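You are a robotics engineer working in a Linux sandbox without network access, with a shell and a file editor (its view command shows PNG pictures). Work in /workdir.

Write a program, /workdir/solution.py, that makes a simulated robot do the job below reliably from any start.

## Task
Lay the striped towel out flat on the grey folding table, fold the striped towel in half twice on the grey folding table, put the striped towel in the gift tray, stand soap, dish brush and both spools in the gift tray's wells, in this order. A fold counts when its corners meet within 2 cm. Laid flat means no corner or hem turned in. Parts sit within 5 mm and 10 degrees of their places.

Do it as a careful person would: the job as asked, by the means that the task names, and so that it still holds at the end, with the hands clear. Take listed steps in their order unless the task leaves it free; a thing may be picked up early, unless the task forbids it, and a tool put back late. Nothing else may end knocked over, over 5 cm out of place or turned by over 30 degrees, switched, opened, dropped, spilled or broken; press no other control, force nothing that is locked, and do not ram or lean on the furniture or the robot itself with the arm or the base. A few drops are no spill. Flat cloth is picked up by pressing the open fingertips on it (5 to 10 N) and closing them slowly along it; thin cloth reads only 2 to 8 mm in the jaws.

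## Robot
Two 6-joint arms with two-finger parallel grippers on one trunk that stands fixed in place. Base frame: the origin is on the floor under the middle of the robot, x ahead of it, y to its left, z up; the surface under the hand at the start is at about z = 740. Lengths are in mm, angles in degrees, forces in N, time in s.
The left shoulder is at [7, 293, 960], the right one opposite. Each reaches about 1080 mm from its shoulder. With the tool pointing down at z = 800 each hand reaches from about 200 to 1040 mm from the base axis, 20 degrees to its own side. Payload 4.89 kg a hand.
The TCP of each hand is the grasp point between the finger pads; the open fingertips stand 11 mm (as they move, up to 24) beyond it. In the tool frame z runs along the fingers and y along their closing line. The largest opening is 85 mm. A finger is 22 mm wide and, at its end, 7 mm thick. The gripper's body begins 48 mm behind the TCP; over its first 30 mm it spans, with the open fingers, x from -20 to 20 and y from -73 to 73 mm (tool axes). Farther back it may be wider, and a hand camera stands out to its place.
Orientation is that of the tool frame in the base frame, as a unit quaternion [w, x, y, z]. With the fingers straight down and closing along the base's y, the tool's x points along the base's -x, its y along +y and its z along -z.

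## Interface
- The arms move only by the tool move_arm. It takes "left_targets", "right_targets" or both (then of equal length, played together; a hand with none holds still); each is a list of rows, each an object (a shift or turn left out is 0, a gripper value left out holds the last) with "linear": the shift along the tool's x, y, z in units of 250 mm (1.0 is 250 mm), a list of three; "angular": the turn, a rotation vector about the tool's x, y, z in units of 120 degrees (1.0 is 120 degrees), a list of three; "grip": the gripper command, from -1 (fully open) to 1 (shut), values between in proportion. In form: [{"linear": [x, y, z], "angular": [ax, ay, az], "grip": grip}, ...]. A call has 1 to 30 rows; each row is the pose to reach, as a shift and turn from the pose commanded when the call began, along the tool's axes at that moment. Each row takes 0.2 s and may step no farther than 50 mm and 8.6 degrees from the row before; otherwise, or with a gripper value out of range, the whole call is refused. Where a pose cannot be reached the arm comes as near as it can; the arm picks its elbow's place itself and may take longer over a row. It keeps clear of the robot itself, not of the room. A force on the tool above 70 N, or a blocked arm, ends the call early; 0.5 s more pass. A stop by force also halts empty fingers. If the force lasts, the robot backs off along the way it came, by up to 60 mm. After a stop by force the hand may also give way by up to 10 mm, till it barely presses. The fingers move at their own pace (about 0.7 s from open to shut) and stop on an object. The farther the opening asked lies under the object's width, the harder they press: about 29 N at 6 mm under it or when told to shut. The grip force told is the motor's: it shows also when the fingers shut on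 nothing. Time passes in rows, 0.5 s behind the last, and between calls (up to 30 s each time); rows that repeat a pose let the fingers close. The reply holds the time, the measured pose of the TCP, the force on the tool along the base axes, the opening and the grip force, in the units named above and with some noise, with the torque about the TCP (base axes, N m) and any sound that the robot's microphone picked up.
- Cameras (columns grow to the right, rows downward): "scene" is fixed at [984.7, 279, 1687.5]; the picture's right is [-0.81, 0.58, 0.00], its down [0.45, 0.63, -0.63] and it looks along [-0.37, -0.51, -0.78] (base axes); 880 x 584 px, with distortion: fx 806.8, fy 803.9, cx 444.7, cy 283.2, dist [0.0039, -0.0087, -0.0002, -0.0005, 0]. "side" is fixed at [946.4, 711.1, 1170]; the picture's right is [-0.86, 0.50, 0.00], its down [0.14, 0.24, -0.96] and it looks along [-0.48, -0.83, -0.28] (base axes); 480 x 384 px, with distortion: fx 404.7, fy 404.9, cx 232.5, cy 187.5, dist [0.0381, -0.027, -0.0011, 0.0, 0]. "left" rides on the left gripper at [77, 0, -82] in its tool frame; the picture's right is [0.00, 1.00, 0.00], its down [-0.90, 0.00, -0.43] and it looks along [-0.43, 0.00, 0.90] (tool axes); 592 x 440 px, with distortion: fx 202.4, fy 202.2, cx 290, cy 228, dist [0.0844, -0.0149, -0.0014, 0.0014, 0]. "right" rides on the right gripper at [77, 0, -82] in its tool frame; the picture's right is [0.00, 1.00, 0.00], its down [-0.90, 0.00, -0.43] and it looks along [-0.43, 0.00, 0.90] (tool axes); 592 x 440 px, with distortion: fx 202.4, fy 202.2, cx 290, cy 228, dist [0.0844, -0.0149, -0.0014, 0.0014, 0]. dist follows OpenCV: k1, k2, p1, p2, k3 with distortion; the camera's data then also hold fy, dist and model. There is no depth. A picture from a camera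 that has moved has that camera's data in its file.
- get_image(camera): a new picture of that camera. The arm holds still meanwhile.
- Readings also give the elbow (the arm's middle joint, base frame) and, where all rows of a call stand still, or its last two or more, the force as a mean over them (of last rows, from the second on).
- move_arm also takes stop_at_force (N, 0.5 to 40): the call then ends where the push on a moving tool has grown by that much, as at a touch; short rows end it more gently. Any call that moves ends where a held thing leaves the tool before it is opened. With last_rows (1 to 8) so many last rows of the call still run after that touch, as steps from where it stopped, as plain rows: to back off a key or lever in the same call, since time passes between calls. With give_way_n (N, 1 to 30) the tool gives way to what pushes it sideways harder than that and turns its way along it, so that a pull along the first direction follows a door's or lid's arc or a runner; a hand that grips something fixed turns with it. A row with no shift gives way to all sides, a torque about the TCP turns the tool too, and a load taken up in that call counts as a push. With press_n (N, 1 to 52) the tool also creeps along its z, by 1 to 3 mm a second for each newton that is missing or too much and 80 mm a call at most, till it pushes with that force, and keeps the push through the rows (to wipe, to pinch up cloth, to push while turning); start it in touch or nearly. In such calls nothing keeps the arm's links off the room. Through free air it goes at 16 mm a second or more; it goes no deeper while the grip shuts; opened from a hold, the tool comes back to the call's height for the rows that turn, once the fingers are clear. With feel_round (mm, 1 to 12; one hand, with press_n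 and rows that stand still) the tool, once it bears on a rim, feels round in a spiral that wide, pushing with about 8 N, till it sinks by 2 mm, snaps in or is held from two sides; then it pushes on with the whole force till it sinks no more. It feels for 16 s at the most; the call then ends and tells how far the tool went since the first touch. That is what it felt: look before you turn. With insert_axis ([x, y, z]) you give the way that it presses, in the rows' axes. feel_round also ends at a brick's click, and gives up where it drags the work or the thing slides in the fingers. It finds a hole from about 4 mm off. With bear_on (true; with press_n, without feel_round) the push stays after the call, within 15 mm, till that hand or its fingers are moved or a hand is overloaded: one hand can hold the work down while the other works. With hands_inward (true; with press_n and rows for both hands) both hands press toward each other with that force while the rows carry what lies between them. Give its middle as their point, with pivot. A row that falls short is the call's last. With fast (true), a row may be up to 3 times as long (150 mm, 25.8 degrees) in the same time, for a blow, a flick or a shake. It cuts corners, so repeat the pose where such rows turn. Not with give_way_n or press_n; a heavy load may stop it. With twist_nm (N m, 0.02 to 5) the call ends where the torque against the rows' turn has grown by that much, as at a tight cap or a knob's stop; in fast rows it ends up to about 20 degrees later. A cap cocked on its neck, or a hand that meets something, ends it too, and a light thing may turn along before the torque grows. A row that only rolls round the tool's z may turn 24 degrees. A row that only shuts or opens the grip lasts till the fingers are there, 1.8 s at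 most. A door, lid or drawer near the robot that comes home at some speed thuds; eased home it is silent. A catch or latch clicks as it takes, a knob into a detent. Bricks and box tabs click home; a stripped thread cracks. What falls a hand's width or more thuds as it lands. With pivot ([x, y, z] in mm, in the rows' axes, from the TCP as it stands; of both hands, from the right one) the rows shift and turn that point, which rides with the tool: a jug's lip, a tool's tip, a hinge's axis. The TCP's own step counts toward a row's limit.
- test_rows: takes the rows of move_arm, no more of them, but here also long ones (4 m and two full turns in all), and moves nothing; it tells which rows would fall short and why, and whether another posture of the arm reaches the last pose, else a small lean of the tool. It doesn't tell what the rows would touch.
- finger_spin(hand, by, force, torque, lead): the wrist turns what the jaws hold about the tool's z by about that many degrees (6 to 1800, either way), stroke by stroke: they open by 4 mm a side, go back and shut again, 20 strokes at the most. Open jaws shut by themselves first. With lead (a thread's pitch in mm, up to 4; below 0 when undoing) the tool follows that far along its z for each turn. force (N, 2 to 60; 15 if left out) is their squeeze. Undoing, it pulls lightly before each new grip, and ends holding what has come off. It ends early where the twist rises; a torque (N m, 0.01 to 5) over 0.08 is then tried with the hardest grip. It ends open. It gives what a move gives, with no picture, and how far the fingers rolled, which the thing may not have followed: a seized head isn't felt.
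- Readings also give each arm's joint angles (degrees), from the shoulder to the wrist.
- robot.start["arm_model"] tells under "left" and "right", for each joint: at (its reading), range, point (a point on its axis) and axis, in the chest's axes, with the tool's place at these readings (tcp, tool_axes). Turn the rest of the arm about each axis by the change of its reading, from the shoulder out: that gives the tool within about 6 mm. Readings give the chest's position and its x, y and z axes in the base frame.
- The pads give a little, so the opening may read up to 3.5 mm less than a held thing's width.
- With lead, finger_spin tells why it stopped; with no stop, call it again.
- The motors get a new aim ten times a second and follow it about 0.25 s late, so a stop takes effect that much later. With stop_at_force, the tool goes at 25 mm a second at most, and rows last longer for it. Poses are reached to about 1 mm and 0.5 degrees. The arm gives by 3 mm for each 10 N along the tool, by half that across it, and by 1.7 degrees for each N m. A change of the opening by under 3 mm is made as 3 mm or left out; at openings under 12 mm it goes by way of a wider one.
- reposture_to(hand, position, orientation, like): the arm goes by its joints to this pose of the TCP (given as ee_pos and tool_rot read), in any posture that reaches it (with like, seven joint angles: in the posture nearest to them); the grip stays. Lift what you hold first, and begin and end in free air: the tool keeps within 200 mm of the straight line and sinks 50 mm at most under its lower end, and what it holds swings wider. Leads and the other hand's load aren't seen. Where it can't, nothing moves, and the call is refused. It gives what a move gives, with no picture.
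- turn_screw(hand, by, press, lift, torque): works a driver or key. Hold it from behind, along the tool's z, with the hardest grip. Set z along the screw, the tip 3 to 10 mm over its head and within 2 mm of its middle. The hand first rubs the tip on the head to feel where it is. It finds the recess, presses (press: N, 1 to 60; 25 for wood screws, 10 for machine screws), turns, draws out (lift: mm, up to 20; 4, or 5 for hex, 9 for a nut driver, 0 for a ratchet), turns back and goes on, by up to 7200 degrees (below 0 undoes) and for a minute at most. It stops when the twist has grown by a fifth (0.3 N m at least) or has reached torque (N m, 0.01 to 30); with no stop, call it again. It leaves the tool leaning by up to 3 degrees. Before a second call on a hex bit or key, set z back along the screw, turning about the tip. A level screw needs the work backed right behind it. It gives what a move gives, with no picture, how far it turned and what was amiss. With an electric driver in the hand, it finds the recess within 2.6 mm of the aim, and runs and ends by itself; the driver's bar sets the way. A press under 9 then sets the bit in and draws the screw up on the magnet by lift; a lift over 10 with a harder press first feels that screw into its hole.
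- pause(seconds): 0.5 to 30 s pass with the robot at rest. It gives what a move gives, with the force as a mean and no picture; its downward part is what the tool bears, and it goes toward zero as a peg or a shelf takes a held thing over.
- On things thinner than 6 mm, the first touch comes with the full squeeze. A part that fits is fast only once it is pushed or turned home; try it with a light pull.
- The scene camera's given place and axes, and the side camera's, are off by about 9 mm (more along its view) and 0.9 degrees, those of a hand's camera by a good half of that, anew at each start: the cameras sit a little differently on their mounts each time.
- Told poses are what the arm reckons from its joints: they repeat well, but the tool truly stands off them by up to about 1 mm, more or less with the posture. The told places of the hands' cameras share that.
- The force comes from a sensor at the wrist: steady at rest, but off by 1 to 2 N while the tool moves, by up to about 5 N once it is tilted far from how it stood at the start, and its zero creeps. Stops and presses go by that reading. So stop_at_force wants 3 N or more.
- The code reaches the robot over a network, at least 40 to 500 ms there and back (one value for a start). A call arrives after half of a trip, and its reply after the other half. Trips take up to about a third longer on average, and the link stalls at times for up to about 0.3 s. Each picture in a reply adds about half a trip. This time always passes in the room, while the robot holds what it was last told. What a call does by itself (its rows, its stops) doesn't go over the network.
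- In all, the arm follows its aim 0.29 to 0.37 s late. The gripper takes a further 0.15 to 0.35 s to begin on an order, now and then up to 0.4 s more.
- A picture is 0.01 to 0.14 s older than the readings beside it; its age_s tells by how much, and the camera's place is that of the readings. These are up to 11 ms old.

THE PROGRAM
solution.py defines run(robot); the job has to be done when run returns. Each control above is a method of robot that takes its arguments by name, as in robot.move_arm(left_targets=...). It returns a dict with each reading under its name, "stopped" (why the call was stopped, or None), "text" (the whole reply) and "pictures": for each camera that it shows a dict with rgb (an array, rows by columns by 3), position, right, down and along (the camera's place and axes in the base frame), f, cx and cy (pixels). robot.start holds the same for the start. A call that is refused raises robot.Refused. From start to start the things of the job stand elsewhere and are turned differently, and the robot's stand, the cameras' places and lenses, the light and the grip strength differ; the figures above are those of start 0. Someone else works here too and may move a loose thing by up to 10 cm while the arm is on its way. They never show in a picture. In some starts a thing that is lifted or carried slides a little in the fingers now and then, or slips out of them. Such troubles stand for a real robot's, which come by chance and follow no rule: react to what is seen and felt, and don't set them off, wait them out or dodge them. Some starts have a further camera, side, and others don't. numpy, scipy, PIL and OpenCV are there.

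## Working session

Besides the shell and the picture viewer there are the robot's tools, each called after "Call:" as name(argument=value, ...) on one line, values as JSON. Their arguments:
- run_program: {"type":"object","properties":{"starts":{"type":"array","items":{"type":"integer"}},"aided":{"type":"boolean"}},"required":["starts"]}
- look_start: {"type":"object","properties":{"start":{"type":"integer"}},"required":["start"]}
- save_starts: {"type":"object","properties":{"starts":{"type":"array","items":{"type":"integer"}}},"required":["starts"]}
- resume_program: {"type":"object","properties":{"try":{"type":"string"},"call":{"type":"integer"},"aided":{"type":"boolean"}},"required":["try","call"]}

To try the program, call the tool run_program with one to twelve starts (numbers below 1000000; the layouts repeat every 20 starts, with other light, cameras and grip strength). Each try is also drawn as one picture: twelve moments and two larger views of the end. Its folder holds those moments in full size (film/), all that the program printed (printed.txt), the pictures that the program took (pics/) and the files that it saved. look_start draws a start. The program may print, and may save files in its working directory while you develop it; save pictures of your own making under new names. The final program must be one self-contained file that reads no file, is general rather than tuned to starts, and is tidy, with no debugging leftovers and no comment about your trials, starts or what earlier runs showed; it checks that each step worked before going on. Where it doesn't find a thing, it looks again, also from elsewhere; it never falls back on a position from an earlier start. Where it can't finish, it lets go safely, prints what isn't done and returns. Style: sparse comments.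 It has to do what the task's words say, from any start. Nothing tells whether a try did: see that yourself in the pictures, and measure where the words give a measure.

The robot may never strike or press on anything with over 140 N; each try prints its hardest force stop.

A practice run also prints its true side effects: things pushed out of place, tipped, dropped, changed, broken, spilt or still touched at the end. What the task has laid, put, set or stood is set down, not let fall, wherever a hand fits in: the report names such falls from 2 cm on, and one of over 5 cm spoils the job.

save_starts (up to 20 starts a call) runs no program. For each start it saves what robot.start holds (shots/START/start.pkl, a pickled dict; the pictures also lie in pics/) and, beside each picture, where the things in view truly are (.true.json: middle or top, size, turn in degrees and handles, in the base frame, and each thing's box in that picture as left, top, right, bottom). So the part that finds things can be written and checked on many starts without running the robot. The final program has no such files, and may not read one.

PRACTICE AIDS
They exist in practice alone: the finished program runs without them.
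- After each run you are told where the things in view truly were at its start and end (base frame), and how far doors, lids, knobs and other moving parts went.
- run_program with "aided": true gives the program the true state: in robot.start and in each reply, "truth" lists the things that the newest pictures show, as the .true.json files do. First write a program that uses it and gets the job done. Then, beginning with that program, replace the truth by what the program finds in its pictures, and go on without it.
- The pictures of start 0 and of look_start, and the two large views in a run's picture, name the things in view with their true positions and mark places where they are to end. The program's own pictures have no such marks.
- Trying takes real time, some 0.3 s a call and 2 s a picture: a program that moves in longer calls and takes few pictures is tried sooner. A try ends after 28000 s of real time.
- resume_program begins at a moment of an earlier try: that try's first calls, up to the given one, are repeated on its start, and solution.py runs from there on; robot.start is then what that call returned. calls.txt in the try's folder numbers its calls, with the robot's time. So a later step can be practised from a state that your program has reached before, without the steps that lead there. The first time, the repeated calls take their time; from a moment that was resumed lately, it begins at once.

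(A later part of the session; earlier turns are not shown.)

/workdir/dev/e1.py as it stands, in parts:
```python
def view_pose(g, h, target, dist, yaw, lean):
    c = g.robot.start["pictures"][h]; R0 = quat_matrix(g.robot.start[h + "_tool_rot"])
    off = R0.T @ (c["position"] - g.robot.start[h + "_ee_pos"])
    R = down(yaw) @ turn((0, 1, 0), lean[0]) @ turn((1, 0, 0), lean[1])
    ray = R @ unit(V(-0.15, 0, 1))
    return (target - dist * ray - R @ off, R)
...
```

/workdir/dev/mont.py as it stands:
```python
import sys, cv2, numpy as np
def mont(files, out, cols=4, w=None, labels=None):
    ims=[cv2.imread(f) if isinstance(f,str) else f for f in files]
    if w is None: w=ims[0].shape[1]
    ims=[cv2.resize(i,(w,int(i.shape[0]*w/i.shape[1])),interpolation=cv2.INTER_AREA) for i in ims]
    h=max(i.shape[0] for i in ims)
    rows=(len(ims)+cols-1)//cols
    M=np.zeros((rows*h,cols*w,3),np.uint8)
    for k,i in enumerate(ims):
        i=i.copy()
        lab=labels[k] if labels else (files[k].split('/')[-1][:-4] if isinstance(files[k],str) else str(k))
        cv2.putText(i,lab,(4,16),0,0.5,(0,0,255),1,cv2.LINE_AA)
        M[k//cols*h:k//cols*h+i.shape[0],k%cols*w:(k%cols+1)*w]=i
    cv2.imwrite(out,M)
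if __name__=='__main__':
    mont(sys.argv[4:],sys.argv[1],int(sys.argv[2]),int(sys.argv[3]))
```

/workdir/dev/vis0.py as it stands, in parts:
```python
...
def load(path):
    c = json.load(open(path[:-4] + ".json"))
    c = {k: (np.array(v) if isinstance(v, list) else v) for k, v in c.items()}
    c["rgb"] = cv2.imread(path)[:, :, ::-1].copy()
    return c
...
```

View /workdir/view/a.png

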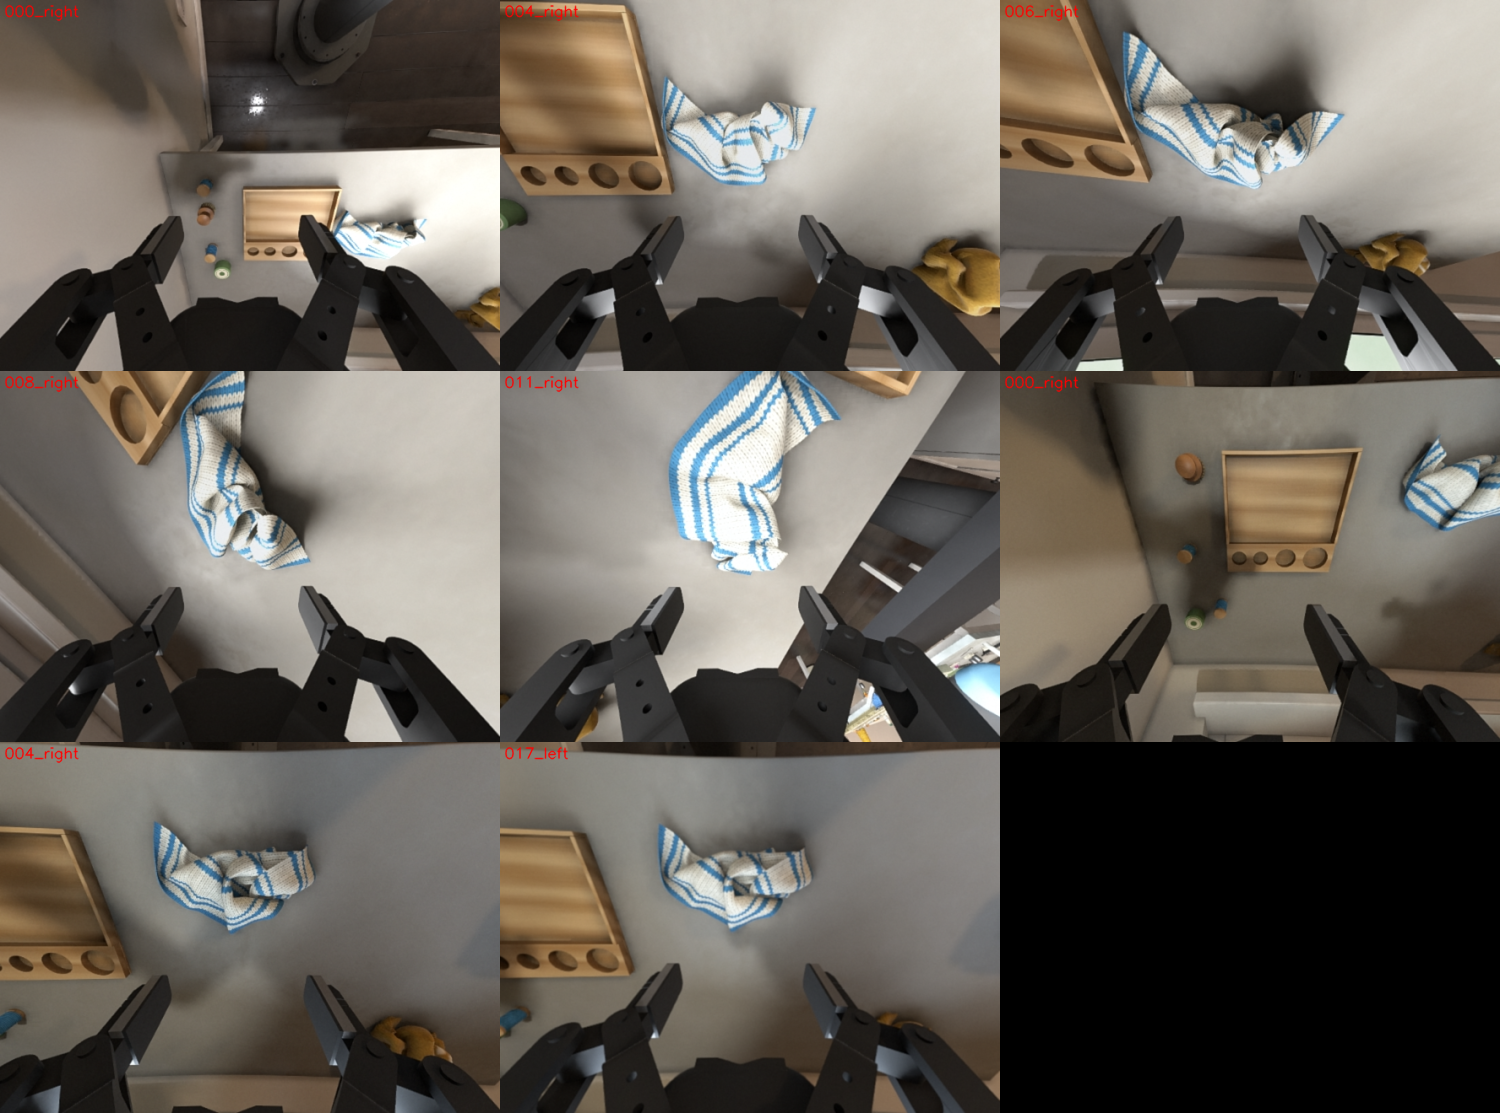

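```bash
mkdir -p /workdir/src && cd /workdir && cat > src/10_base.py <<'EOF'
"""Flatten and fold the striped towel, lay it in the gift tray and stand the four parts in the wells."""
from itertools import combinations, product

import cv2
import numpy as np
from scipy import ndimage
from scipy.optimize import least_squares
from scipy.spatial.transform import Rotation

HANDS = ("left", "right")
SIDE = {"left": 1, "right": -1}
X, Y, Z = np.eye(3)
TABLE = 740.0


class Trouble(Exception):
    pass


def vec(*values):
    return np.array(values, float)


def unit(v):
    return np.asarray(v, float) / (np.linalg.norm(v) + 1e-12)


def length(v):
    return float(np.linalg.norm(v))


def at_height(p, z):
    return vec(p[0], p[1], z)


def heading(deg):
    return vec(np.cos(np.radians(deg)), np.sin(np.radians(deg)))


def bearing(v):
    return float(np.degrees(np.arctan2(v[1], v[0])))


def wrap(deg):
    return (deg + 180) % 360 - 180


def turn(axis, deg):
    x, y, z = unit(axis)
    K = np.array([[0, -z, y], [z, 0, -x], [-y, x, 0]])
    return np.eye(3) + np.sin(np.radians(deg)) * K + (1 - np.cos(np.radians(deg))) * K @ K


def down(yaw=0.0):
    return turn(Z, yaw) @ np.diag([-1.0, 1.0, -1.0])


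EOF
cat > src/30_camera.py <<'EOF'
class View:
    """A hand camera's picture, with the pose corrected by the estimated error of its mount."""

    def __init__(self, picture, hand, mounts, opening=85.0):
        self.picture, self.hand, self.mounts = picture, hand, mounts
        self.rgb = np.asarray(picture["rgb"])
        self.K = np.array([[picture["f"], 0, picture["cx"]], [0, picture["fy"], picture["cy"]], [0, 0, 1]], float)
        self.dist = np.array(picture["dist"], float)
        self.free = np.zeros(self.rgb.shape[:2], np.uint8)
        self.free[2:-2, 2:-2] = 1
        inner, outer = 0.9 * opening - 22, 0.9 * opening + 62
        for s in (-1, 1):
            outline = [(inner, 0), (outer - 18, 0), (outer + 25, 55), (330, 130), (330, 230), (0, 230), (0, 95), (inner + 15, 95)]
            cv2.fillPoly(self.free, [np.int32([(picture["cx"] + s * u, picture["cy"] + 8 + v) for u, v in outline])], 0)

    def pose(self, error=None):
        error = self.mounts[self.hand] if error is None else error
        axes = np.array([self.picture[k] for k in ("right", "down", "along")], float).T
        return np.array(self.picture["position"], float) + axes @ error[:3], axes @ Rotation.from_rotvec(np.radians(error[3:])).as_matrix()

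    def project(self, points):
        position, axes = self.pose()
        d = (np.asarray(points, float) - position) @ axes
        x, y = (d[..., i] / np.maximum(d[..., 2], 1e-3) for i in (0, 1))
        k1, k2, p1, p2, k3 = self.dist
        r2 = np.minimum(x * x + y * y, 4.5)
        s = 1 + r2 * (k1 + r2 * (k2 + r2 * k3))
        u, v = x * s + 2 * p1 * x * y + p2 * (r2 + 2 * x * x), y * s + p1 * (r2 + 2 * y * y) + 2 * p2 * x * y
        return np.stack([self.K[0, 2] + self.K[0, 0] * u, self.K[1, 2] + self.K[1, 1] * v], -1)

    def sample(self, points, image=None):
        uv = np.clip(self.project(points), -9, 9999).astype(np.float32)
        values = cv2.remap(self.rgb if image is None else image, uv[..., 0], uv[..., 1], cv2.INTER_LINEAR)
        return values, cv2.remap(self.free, uv[..., 0], uv[..., 1], cv2.INTER_NEAREST) > 0


class Grid:
    """A level raster over the table: rows run along x, columns along y."""

    def __init__(self, centre, half, step):
        self.step = step
        self.origin = np.asarray(centre[:2], float) - half
        self.shape = tuple((2 * np.broadcast_to(half, 2) / step).astype(int) + 1)

    def xy(self, cells):
        return self.origin + self.step * np.asarray(cells, float)

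    def cell(self, xy):
        return (np.asarray(xy, float)[..., :2] - self.origin) / self.step

    def points(self, z):
        xy = self.xy(np.moveaxis(np.indices(self.shape), 0, -1))
        return np.dstack([xy, np.full(self.shape, z)])


def calibrate(views, centre):
    """Estimates the cameras' mount errors from features that several views share."""
    grid, z = Grid(centre, vec(300, 380), 0.8), TABLE + 20
    sift, found = cv2.SIFT_create(2500, contrastThreshold=0.015), []
    for view in views:
        top, seen = view.sample(grid.points(z))
        seen = cv2.erode(seen.astype(np.uint8), np.ones((15, 15)))
        keys, descriptors = sift.detectAndCompute(np.ascontiguousarray(top[..., 0]), seen)
        xy = grid.xy([k.pt[::-1] for k in keys] or np.zeros((0, 2)))
        found.append((xy, np.array([k.angle for k in keys]), descriptors))
    pairs = []
    for i, j in combinations(range(len(views)), 2):
        (a, turn_a, desc_a), (b, turn_b, desc_b) = found[i], found[j]
        if min(len(a), len(b)) < 10:
            continue
        near = (np.linalg.norm(a[:, None] - b, axis=2) < 45) & (np.abs(wrap(turn_a[:, None] - turn_b)) < 30)
        matches = cv2.BFMatcher().knnMatch(desc_a, desc_b, 2, mask=near.astype(np.uint8))
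        good = [m[0] for m in matches if len(m) == 2 and m[0].distance < min(0.7 * m[1].distance, 260)]
        good = sorted(good, key=lambda m: m.distance)[:120]
        if len(good) >= 6:
            rays = []
            for view, xy in ((views[i], a[[m.queryIdx for m in good]]), (views[j], b[[m.trainIdx for m in good]])):
                position, axes = view.pose()
                d = (np.c_[xy, np.full(len(xy), z)] - position) @ axes
                rays.append(d / np.linalg.norm(d, axis=1)[:, None])
            pairs.append((i, j, *rays))

    def misses(errors):
        poses = [v.pose(errors.reshape(2, 6)[HANDS.index(v.hand)]) for v in views]
        out = [errors / np.tile([3, 3, 4, 0.4, 0.4, 0.4], 2) * 0.4]
        for i, j, a, b in pairs:
            a, b, base = a @ poses[i][1].T, b @ poses[j][1].T, poses[j][0] - poses[i][0]
            spread = np.hypot(np.linalg.norm(np.cross(base, a), axis=1), np.linalg.norm(np.cross(base, b), axis=1))
            out.append(200 * (np.cross(a, b) @ base) / np.maximum(spread, 30))
        return np.concatenate(out)

    errors = np.zeros(12)
    for scale in (3.0, 1.0, 0.4):
        errors = least_squares(misses, errors, loss="cauchy", f_scale=scale, x_scale=np.tile([5, 5, 5, 1, 1, 1], 2)).x
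    return dict(zip(HANDS, errors.reshape(2, 6))), misses(errors)[12:]


EOF
cat > dev/lib.py <<'EOF'
import json, glob, sys, time, os, pickle
for _f in sorted(glob.glob('/workdir/src/*.py')): exec(compile(open(_f).read(), _f, 'exec'))
np.set_printoptions(suppress=True, precision=1, linewidth=200)
sys.path.insert(0, '/workdir/dev')
from mont import mont
def loadpic(path):
    c = json.load(open(path[:-4] + ".json"))
    c["rgb"] = cv2.imread(path)[:, :, ::-1].copy()
    return c
def loadview(path, mounts, opening=85.0):
    return View(loadpic(path), 'left' if 'left' in os.path.basename(path) else 'right', mounts, opening)
def truth(n):
    return json.load(open(f'/workdir/shots/{n%20}/pics/000_scene.true.json'))['things']
def thing(n, name, key):
    return [np.array(t[key]) for t in truth(n) if t['name'] == name and key in t]
EOF
cat > dev/t2.py <<'EOF'
exec(open('/workdir/dev/lib.py').read())
out={}
ims=[]
for n in (0,1,3,4,5,6,8,9,13,16,17,19):
    fs=sorted(glob.glob(f'runs/015_start{n}/pics/*_right.png'))[1:6]+sorted(glob.glob(f'runs/015_start{n}/pics/*_left.png'))[1:6]
    m={h:np.zeros(6) for h in HANDS}
    vs=[loadview(f,m) for f in fs]
    c=thing(n,'striped towel','centre')[0]
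    t=time.time()
    e,r=calibrate(vs,c)
    np.set_printoptions(precision=2)
    print(n,len(r),round((abs(r)<0.6).mean(),2),round(np.median(abs(r)),2),e['left'],e['right'],round(time.time()-t,1))
    out[n]=e
    v=vs[0]; im=v.rgb.copy(); im[v.free==0]=im[v.free==0]//2+np.uint8([100,0,0]); ims.append(im[:,:,::-1])
pickle.dump(out,open('dev/cal015.pkl','wb'))
mont(ims,'view/a.png',4,380)
EOF
python3 dev/t2.py
```

```text
0 2604 0.6 0.37 [-9.13 -2.05  2.08 -0.41 -0.2   0.51] [0.89 4.04 0.13 0.23 0.25 0.18] 2.5
1 1358 0.67 0.3 [  2.45   0.69 -10.91  -0.58  -0.23  -0.44] [ 1.01 -4.39 -1.83  0.27 -0.49  0.34] 2.3
3 2578 0.61 0.33 [ 3.59 -4.36  4.11 -0.06  0.29 -0.4 ] [ 4.06  5.11 -8.4  -0.18  0.08  0.08] 2.3
4 2441 0.64 0.31 [  1.51   3.3  -10.98  -0.83   0.59   0.03] [-6.33  0.46  7.57  0.09 -0.28 -0.67] 2.3
5 2390 0.65 0.35 [-2.24  5.42  0.33 -0.04  0.33  0.16] [ 0.79 -0.33  2.37 -0.28 -0.52  0.5 ] 2.5
6 2335 0.59 0.41 [4.49 1.17 3.71 0.59 0.07 0.97] [ 2.17  1.84  5.72 -0.81  0.19  0.03] 2.4
8 2669 0.62 0.35 [ 2.37  1.32 -2.86  0.05 -0.16  0.4 ] [-0.58 -4.07  1.21 -0.24 -0.02  0.58] 2.6
9 2651 0.67 0.3 [ 0.48 -0.05  3.3  -0.31  0.04  0.11] [-3.02 -5.94  5.76 -0.51 -0.23 -0.47] 3.0
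13 2216 0.65 0.31 [ 3.52 -2.21 -2.6  -0.43 -0.18  0.11] [ 1.66  2.97  3.76  0.15  0.71 -0.43] 2.7
16 3116 0.72 0.26 [ 2.32  1.29 -7.38 -0.26 -0.    0.01] [ 5.72 -4.03  3.79 -0.4  -0.36 -0.16] 2.8
17 2017 0.72 0.25 [ 0.07 -0.51 -7.83  0.32 -0.06 -0.61] [ 6.54  4.83  0.99 -0.22 -0.33  0.21] 2.4
19 2254 0.54 0.48 [-1.92 -2.08 -2.97 -1.05  0.54 -0.27] [ 5.96 -2.1   5.02  0.49  0.09 -0.55] 2.7
```

View /workdir/view/a.png

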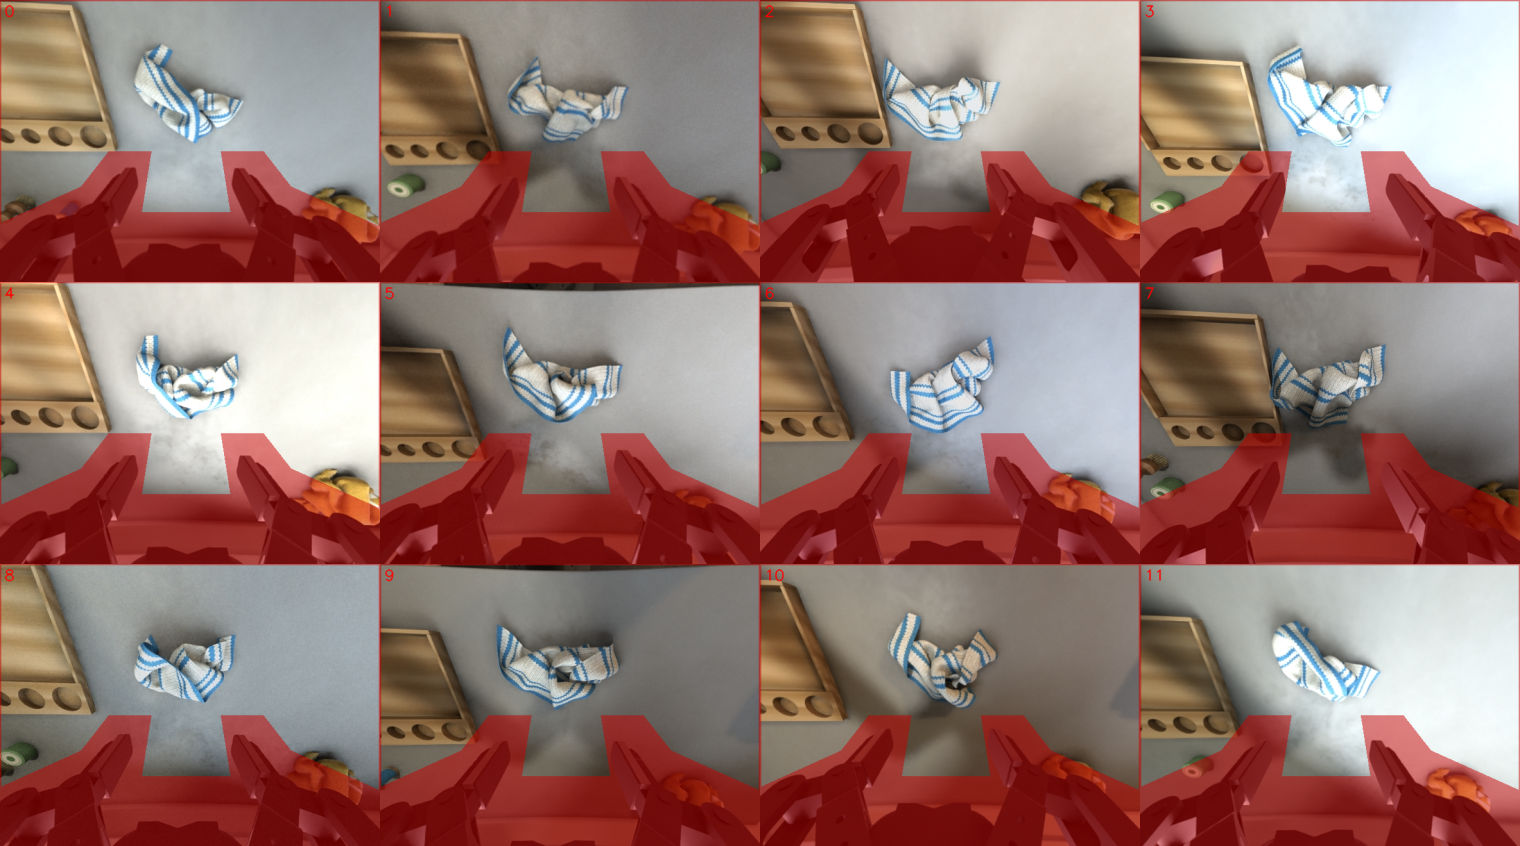

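```bash
cd /workdir && cat > dev/t3.py <<'EOF'
exec(open('/workdir/dev/lib.py').read())
cal=pickle.load(open('dev/cal015.pkl','rb'))
ims=[]; acc=[]
for n in cal:
    fs=sorted(glob.glob(f'runs/015_start{n}/pics/*_right.png'))
    c=thing(n,'gift tray','centre')[0]
    g=Grid(c,vec(150,150),0.5)
    v=loadview(fs[0],cal[n])
    top,seen=v.sample(g.points(764))
    acc.append((top.astype(float)/np.median(top[200:400,200:400].reshape(-1,3),0),seen))
    im=top[:,:,::-1].copy()
    a,b=g.cell(c[:2]-vec(126,125)),g.cell(c[:2]+vec(126,125))
    cv2.rectangle(im,tuple(np.int32(a[::-1]).tolist()),tuple(np.int32(b[::-1]).tolist()),(0,0,255),1)
    ims.append(im)
mont(ims,'view/a.png',4,400)
m=sum(t*s[...,None] for t,s in acc)/np.maximum(sum(s*1.0 for t,s in acc),1)[...,None]
cv2.imwrite('view/b.png',cv2.resize(np.clip(m*vec(170,130,90),0,255).astype(np.uint8)[:,:,::-1],None,fx=2,fy=2))
EOF
python3 dev/t3.py
```

```text
(no output)
```

View /workdir/view/a.png

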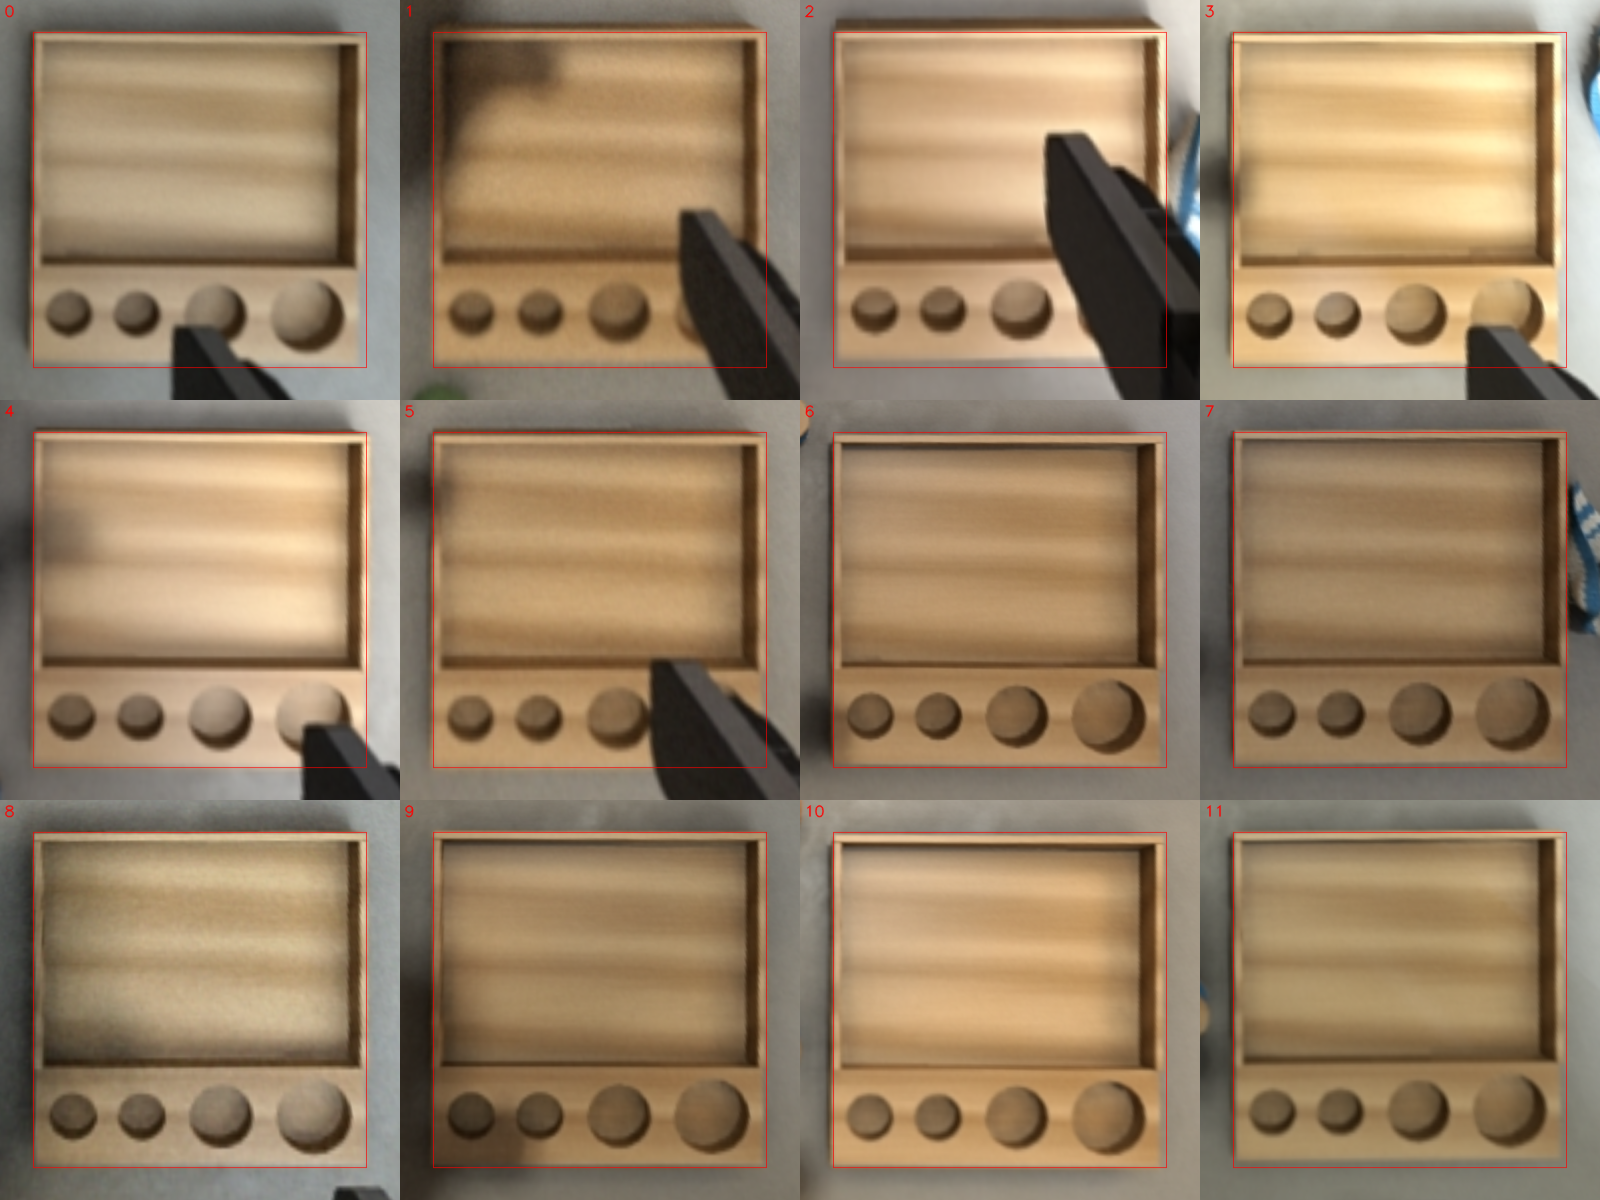

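```bash
cd /workdir && cat > dev/t3.py <<'EOF'
exec(open('/workdir/dev/lib.py').read())
cal=pickle.load(open('dev/cal015.pkl','rb'))
ims=[]
for n in (0,3,9,16):
    fr=sorted(glob.glob(f'runs/015_start{n}/pics/*_right.png')); fl=sorted(glob.glob(f'runs/015_start{n}/pics/*_left.png'))
    c=thing(n,'gift tray','centre')[0]
    g=Grid(c[:2]+vec(80,85),vec(60,60),0.3)
    for f in (fr[0],fr[1],fr[2],fl[1],fl[3]):
        v=loadview(f,cal[n])
        top,seen=v.sample(g.points(764))
        im=top[:,:,::-1].copy()
        a,b=g.cell(c[:2]-vec(126,125)),g.cell(c[:2]+vec(126,125))
        cv2.rectangle(im,tuple(np.int32(a[::-1]).tolist()),tuple(np.int32(b[::-1]).tolist()),(0,0,255),1)
        cv2.circle(im,tuple(np.int32(g.cell(c[:2]+vec(86,82))[::-1]).tolist()),int(27.5/0.3),(0,0,255),1)
        ims.append(im)
mont(ims,'view/a.png',5,300)
EOF
python3 dev/t3.py
```

```text
(no output)
```

View /workdir/view/a.png

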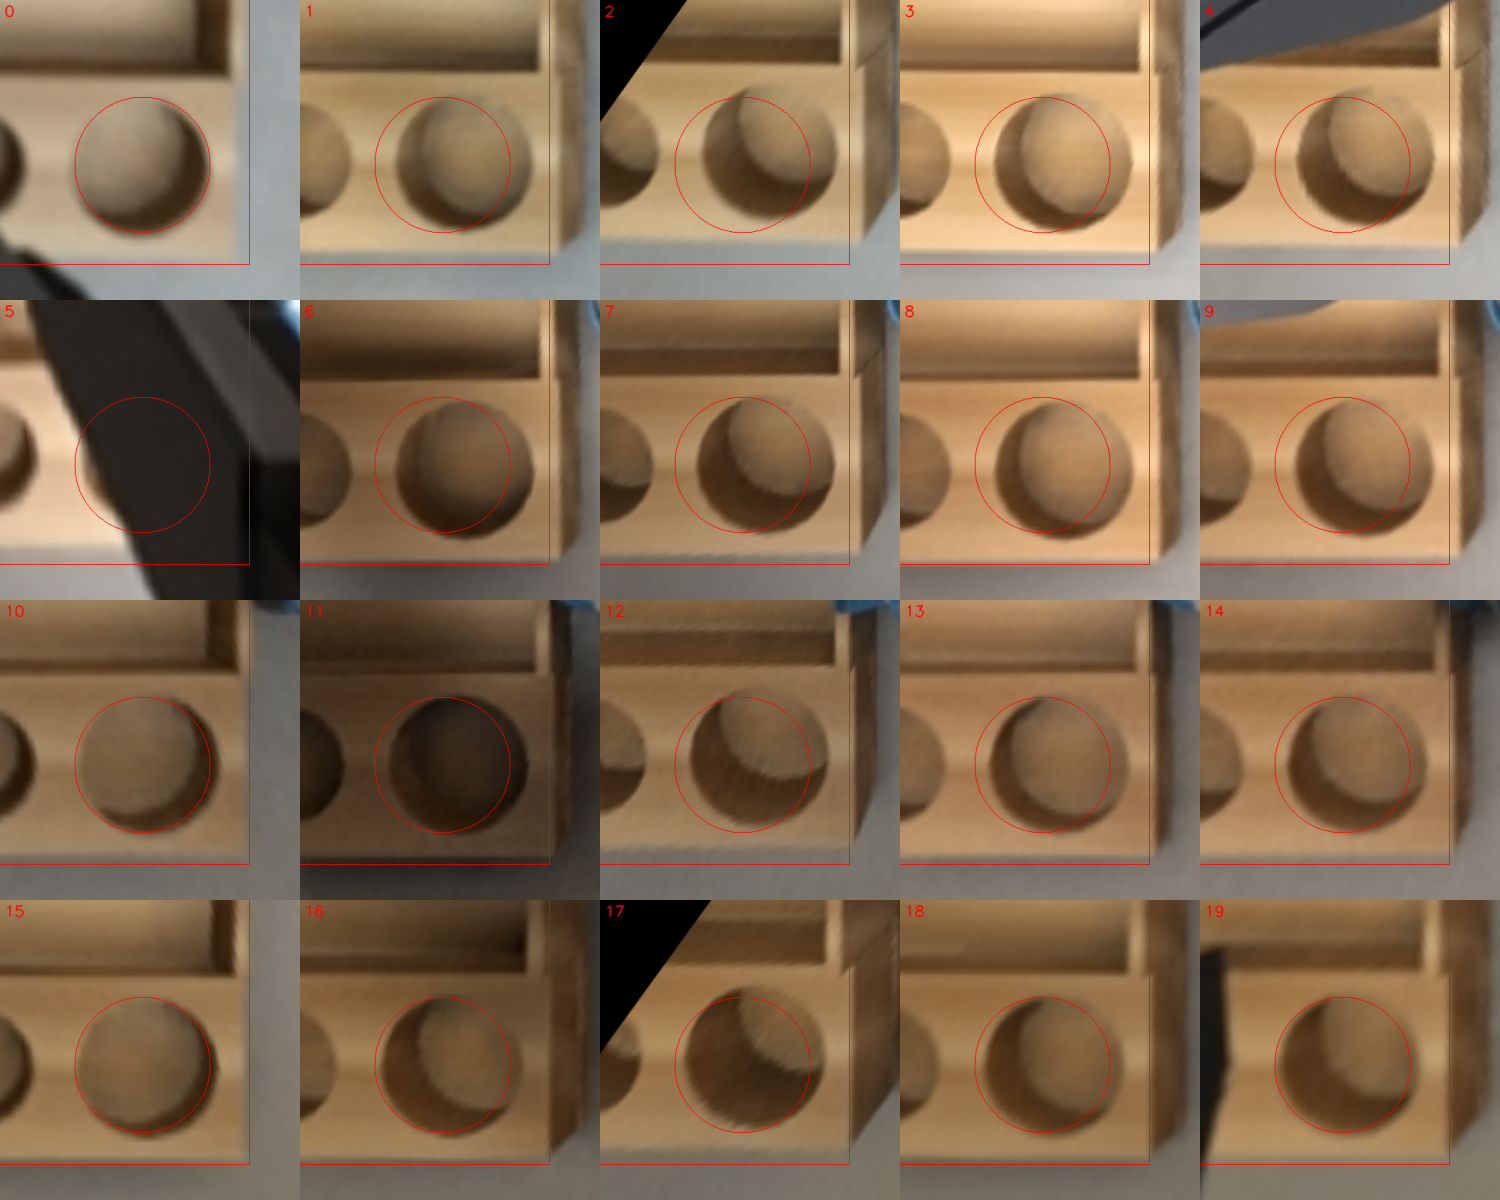

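```bash
cd /workdir && python3 - <<'EOF'
import pickle, numpy as np
np.set_printoptions(suppress=True, precision=1, linewidth=200)
d=pickle.load(open('shots/0/start.pkl','rb'))
for h in ('left','right'):
    m=d['arm_model'][h]
    for k in m: print(h,k,np.array(m[k]).tolist())
for n in range(20):
    d=pickle.load(open(f'shots/{n}/start.pkl','rb'))
    import json
    T=json.load(open(f'shots/{n}/pics/000_scene.true.json'))['things']
    tb=[t for t in T if t['name'].startswith('grey')][0]['top']
    print(n,tb[:2],d['left_ee_pos'],d['right_ee_pos'],d['left_tool_rot'],[ (t['name'][:1],int(t['centre'][0]-tb[0]),int(t['centre'][1]-tb[1])) for t in T if t['name'] in('round soap','dish brush','yarn spool')])
EOF
```

```text
left at [22.7, 29.1, 0.0, 71.97, 101.07, 89.99, 22.72]
left range [[-170.0, 170.0], [-95.0, 112.0], [0.0, 0.0], [2.0, 164.0], [-66.0, 273.0], [-170.0, 170.0], [-175.0, 175.0]]
left point [[60.0, 420.0, 0.0], [6.8, 292.7, 0.0], [6.8, 292.7, 0.0], [248.0, 333.8, 371.4], [602.9, 185.4, 296.1], [553.9, 68.2, 296.1], [646.2, 29.6, 196.1]]
left axis [[0.0, 0.0, -1.0], [0.3858, 0.9226, 0.0], [0.0, 0.0, 0.0], [0.3858, 0.9226, 0.0], [-0.3858, -0.9226, 0.0], [0.9226, -0.3858, 0.0], [0.0001, 0.0002, 1.0]]
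left slides [False, False, False, False, False, False, False]
left tcp [646.1, 29.6, 54.0]
left tool_axes [[-1.0, -0.0005, 0.0001], [-0.0005, 1.0, -0.0002], [-0.0001, -0.0002, -1.0]]
right at [-29.28, -12.79, 0.0, 116.87, 104.06, 90.01, -29.31]
right range [[-170.0, 170.0], [-95.0, 112.0], [0.0, 0.0], [2.0, 164.0], [-66.0, 273.0], [-170.0, 170.0], [-175.0, 175.0]]
right point [[60.0, -420.0, 0.0], [127.5, -299.6, 0.0], [127.5, -299.6, 0.0], [-18.6, -367.9, 414.5], [313.0, -553.9, 319.1], [375.1, -443.1, 319.1], [462.3, -492.0, 219.1]]
right axis [[0.0, 0.0, 1.0], [0.4892, 0.8722, 0.0], [0.0, 0.0, 0.0], [0.4892, 0.8722, 0.0], [-0.4892, -0.8722, 0.0], [-0.8722, 0.4892, 0.0004], [-0.0004, 0.0, -1.0]]
right slides [False, False, False, False, False, False, False]
right tcp [462.2, -492.0, 77.0]
right tool_axes [[-1.0, -0.0004, 0.0004], [-0.0004, 1.0, 0.0], [-0.0004, 0.0, -1.0]]
0 [688.0, 53.0] [646.1, 29.8, 1014.2] [462.4, -491.8, 1037.0] [0.0, 0.0, 1.0, 0.0] [('r', -158, -553), ('d', 157, -536), ('y', -21, -593), ('y', 177, -409)]
1 [738.0, 103.0] [646.0, 26.7, 1006.1] [446.9, -337.8, 979.8] [0.0, 0.0, 1.0, 0.0] [('r', 44, -487), ('d', -41, -592), ('y', -228, -621), ('y', -170, -582)]
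2 [688.0, 53.0] [560.9, 10.3, 1040.6] [446.2, -411.3, 1020.8] [0.0, -0.001, 1.0, 0.0] [('r', 61, -621), ('d', -87, -639), ('y', -161, -553), ('y', 206, -376)]
3 [788.0, 103.0] [659.6, 95.9, 981.7] [407.6, -384.3, 1071.6] [0.0, 0.0, 1.0, 0.0] [('r', 21, -561), ('d', -202, -592), ('y', -281, -586), ('y', -60, -590)]
4 [688.0, 103.0] [560.0, 21.1, 1078.9] [455.4, -400.9, 1030.5] [0.0, 0.0, 1.0, 0.0] [('r', 73, -532), ('d', -23, -604), ('y', -298, -577), ('y', -179, -597)]
5 [738.0, 103.0] [579.5, 128.0, 1042.4] [468.9, -370.2, 1064.8] [0.0, 0.0, 1.0, 0.0] [('r', 84, -538), ('d', -155, -544), ('y', -221, -648), ('y', 12, -531)]
6 [688.0, 103.0] [559.0, 33.6, 1036.5] [396.1, -397.5, 1052.0] [0.0, 0.0, 1.0, 0.0] [('r', -3, -627), ('d', -131, -598), ('y', -263, -619), ('y', -316, -538)]
7 [638.0, 53.0] [473.6, -27.4, 1004.9] [396.0, -396.8, 1048.1] [0.0, -0.001, 1.0, 0.0] [('r', -40, -640), ('d', -142, -617), ('y', -251, -553), ('y', 130, -461)]
8 [738.0, 103.0] [560.3, 25.5, 1048.0] [598.3, -404.7, 1008.4] [0.0, 0.0, 1.0, 0.0] [('r', -38, -564), ('d', -113, -591), ('y', -201, -610), ('y', -279, -524)]
9 [738.0, 103.0] [556.5, 62.2, 1031.7] [540.5, -412.4, 1078.5] [-0.001, 0.0, 1.0, 0.0] [('r', 122, -575), ('d', 36, -575), ('y', -117, -560), ('y', -313, -610)]
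10 [788.0, 103.0] [642.5, 75.2, 1013.8] [616.0, -407.4, 1005.1] [0.0, 0.0, 1.0, 0.0] [('r', -67, -558), ('d', -154, -554), ('y', -313, -527), ('y', 29, -518)]
11 [688.0, 103.0] [560.4, -0.6, 1014.2] [462.6, -436.2, 1008.7] [0.0, 0.0, 1.0, 0.0] [('r', 48, -577), ('d', -170, -635), ('y', -305, -559), ('y', -186, -556)]
12 [738.0, 53.0] [472.3, -46.0, 1000.1] [360.3, -429.3, 1052.3] [0.0, 0.0, 1.0, -0.001] [('r', 7, -565), ('d', -291, -542), ('y', -213, -603), ('y', 121, -594)]
13 [738.0, 3.0] [646.5, 20.5, 984.5] [525.1, -441.6, 1075.8] [0.0, 0.0, 1.0, 0.0] [('r', 99, -452), ('d', 157, -536), ('y', -9, -588), ('y', -136, -600)]
14 [638.0, 103.0] [549.2, 111.1, 989.4] [442.0, -344.6, 994.0] [0.0, -0.001, 1.0, 0.0] [('r', -28, -569), ('d', 61, -373), ('y', -114, -569), ('y', -194, -610)]
15 [688.0, 103.0] [550.9, 104.4, 1036.9] [479.8, -441.0, 1009.2] [0.0, -0.001, 1.0, 0.0] [('r', -176, -630), ('d', 124, -375), ('y', -82, -540), ('y', 90, -492)]
16 [588.0, 103.0] [556.3, 70.8, 1030.2] [439.0, -348.3, 1065.5] [0.0, 0.0, 1.0, 0.0] [('r', 137, -591), ('d', -244, -549), ('y', 91, -513), ('y', -73, -582)]
17 [688.0, 103.0] [549.2, 110.6, 1047.9] [567.6, -416.5, 1052.8] [-0.001, 0.0, 1.0, -0.001] [('r', 115, -577), ('d', -290, -536), ('y', -254, -637), ('y', -114, -531)]
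18 [738.0, 53.0] [560.3, -19.2, 1042.8] [530.0, -431.0, 988.8] [0.0, 0.0, 1.0, 0.0] [('r', -128, -635), ('d', -187, -547), ('y', -317, -443), ('y', 24, -584)]
19 [638.0, 53.0] [560.8, -0.1, 1036.9] [449.8, -466.3, 1042.4] [0.0, 0.0, 1.0, 0.0] [('r', 82, -375), ('d', -207, -638), ('y', -142, -526), ('y', -57, -547)]
```

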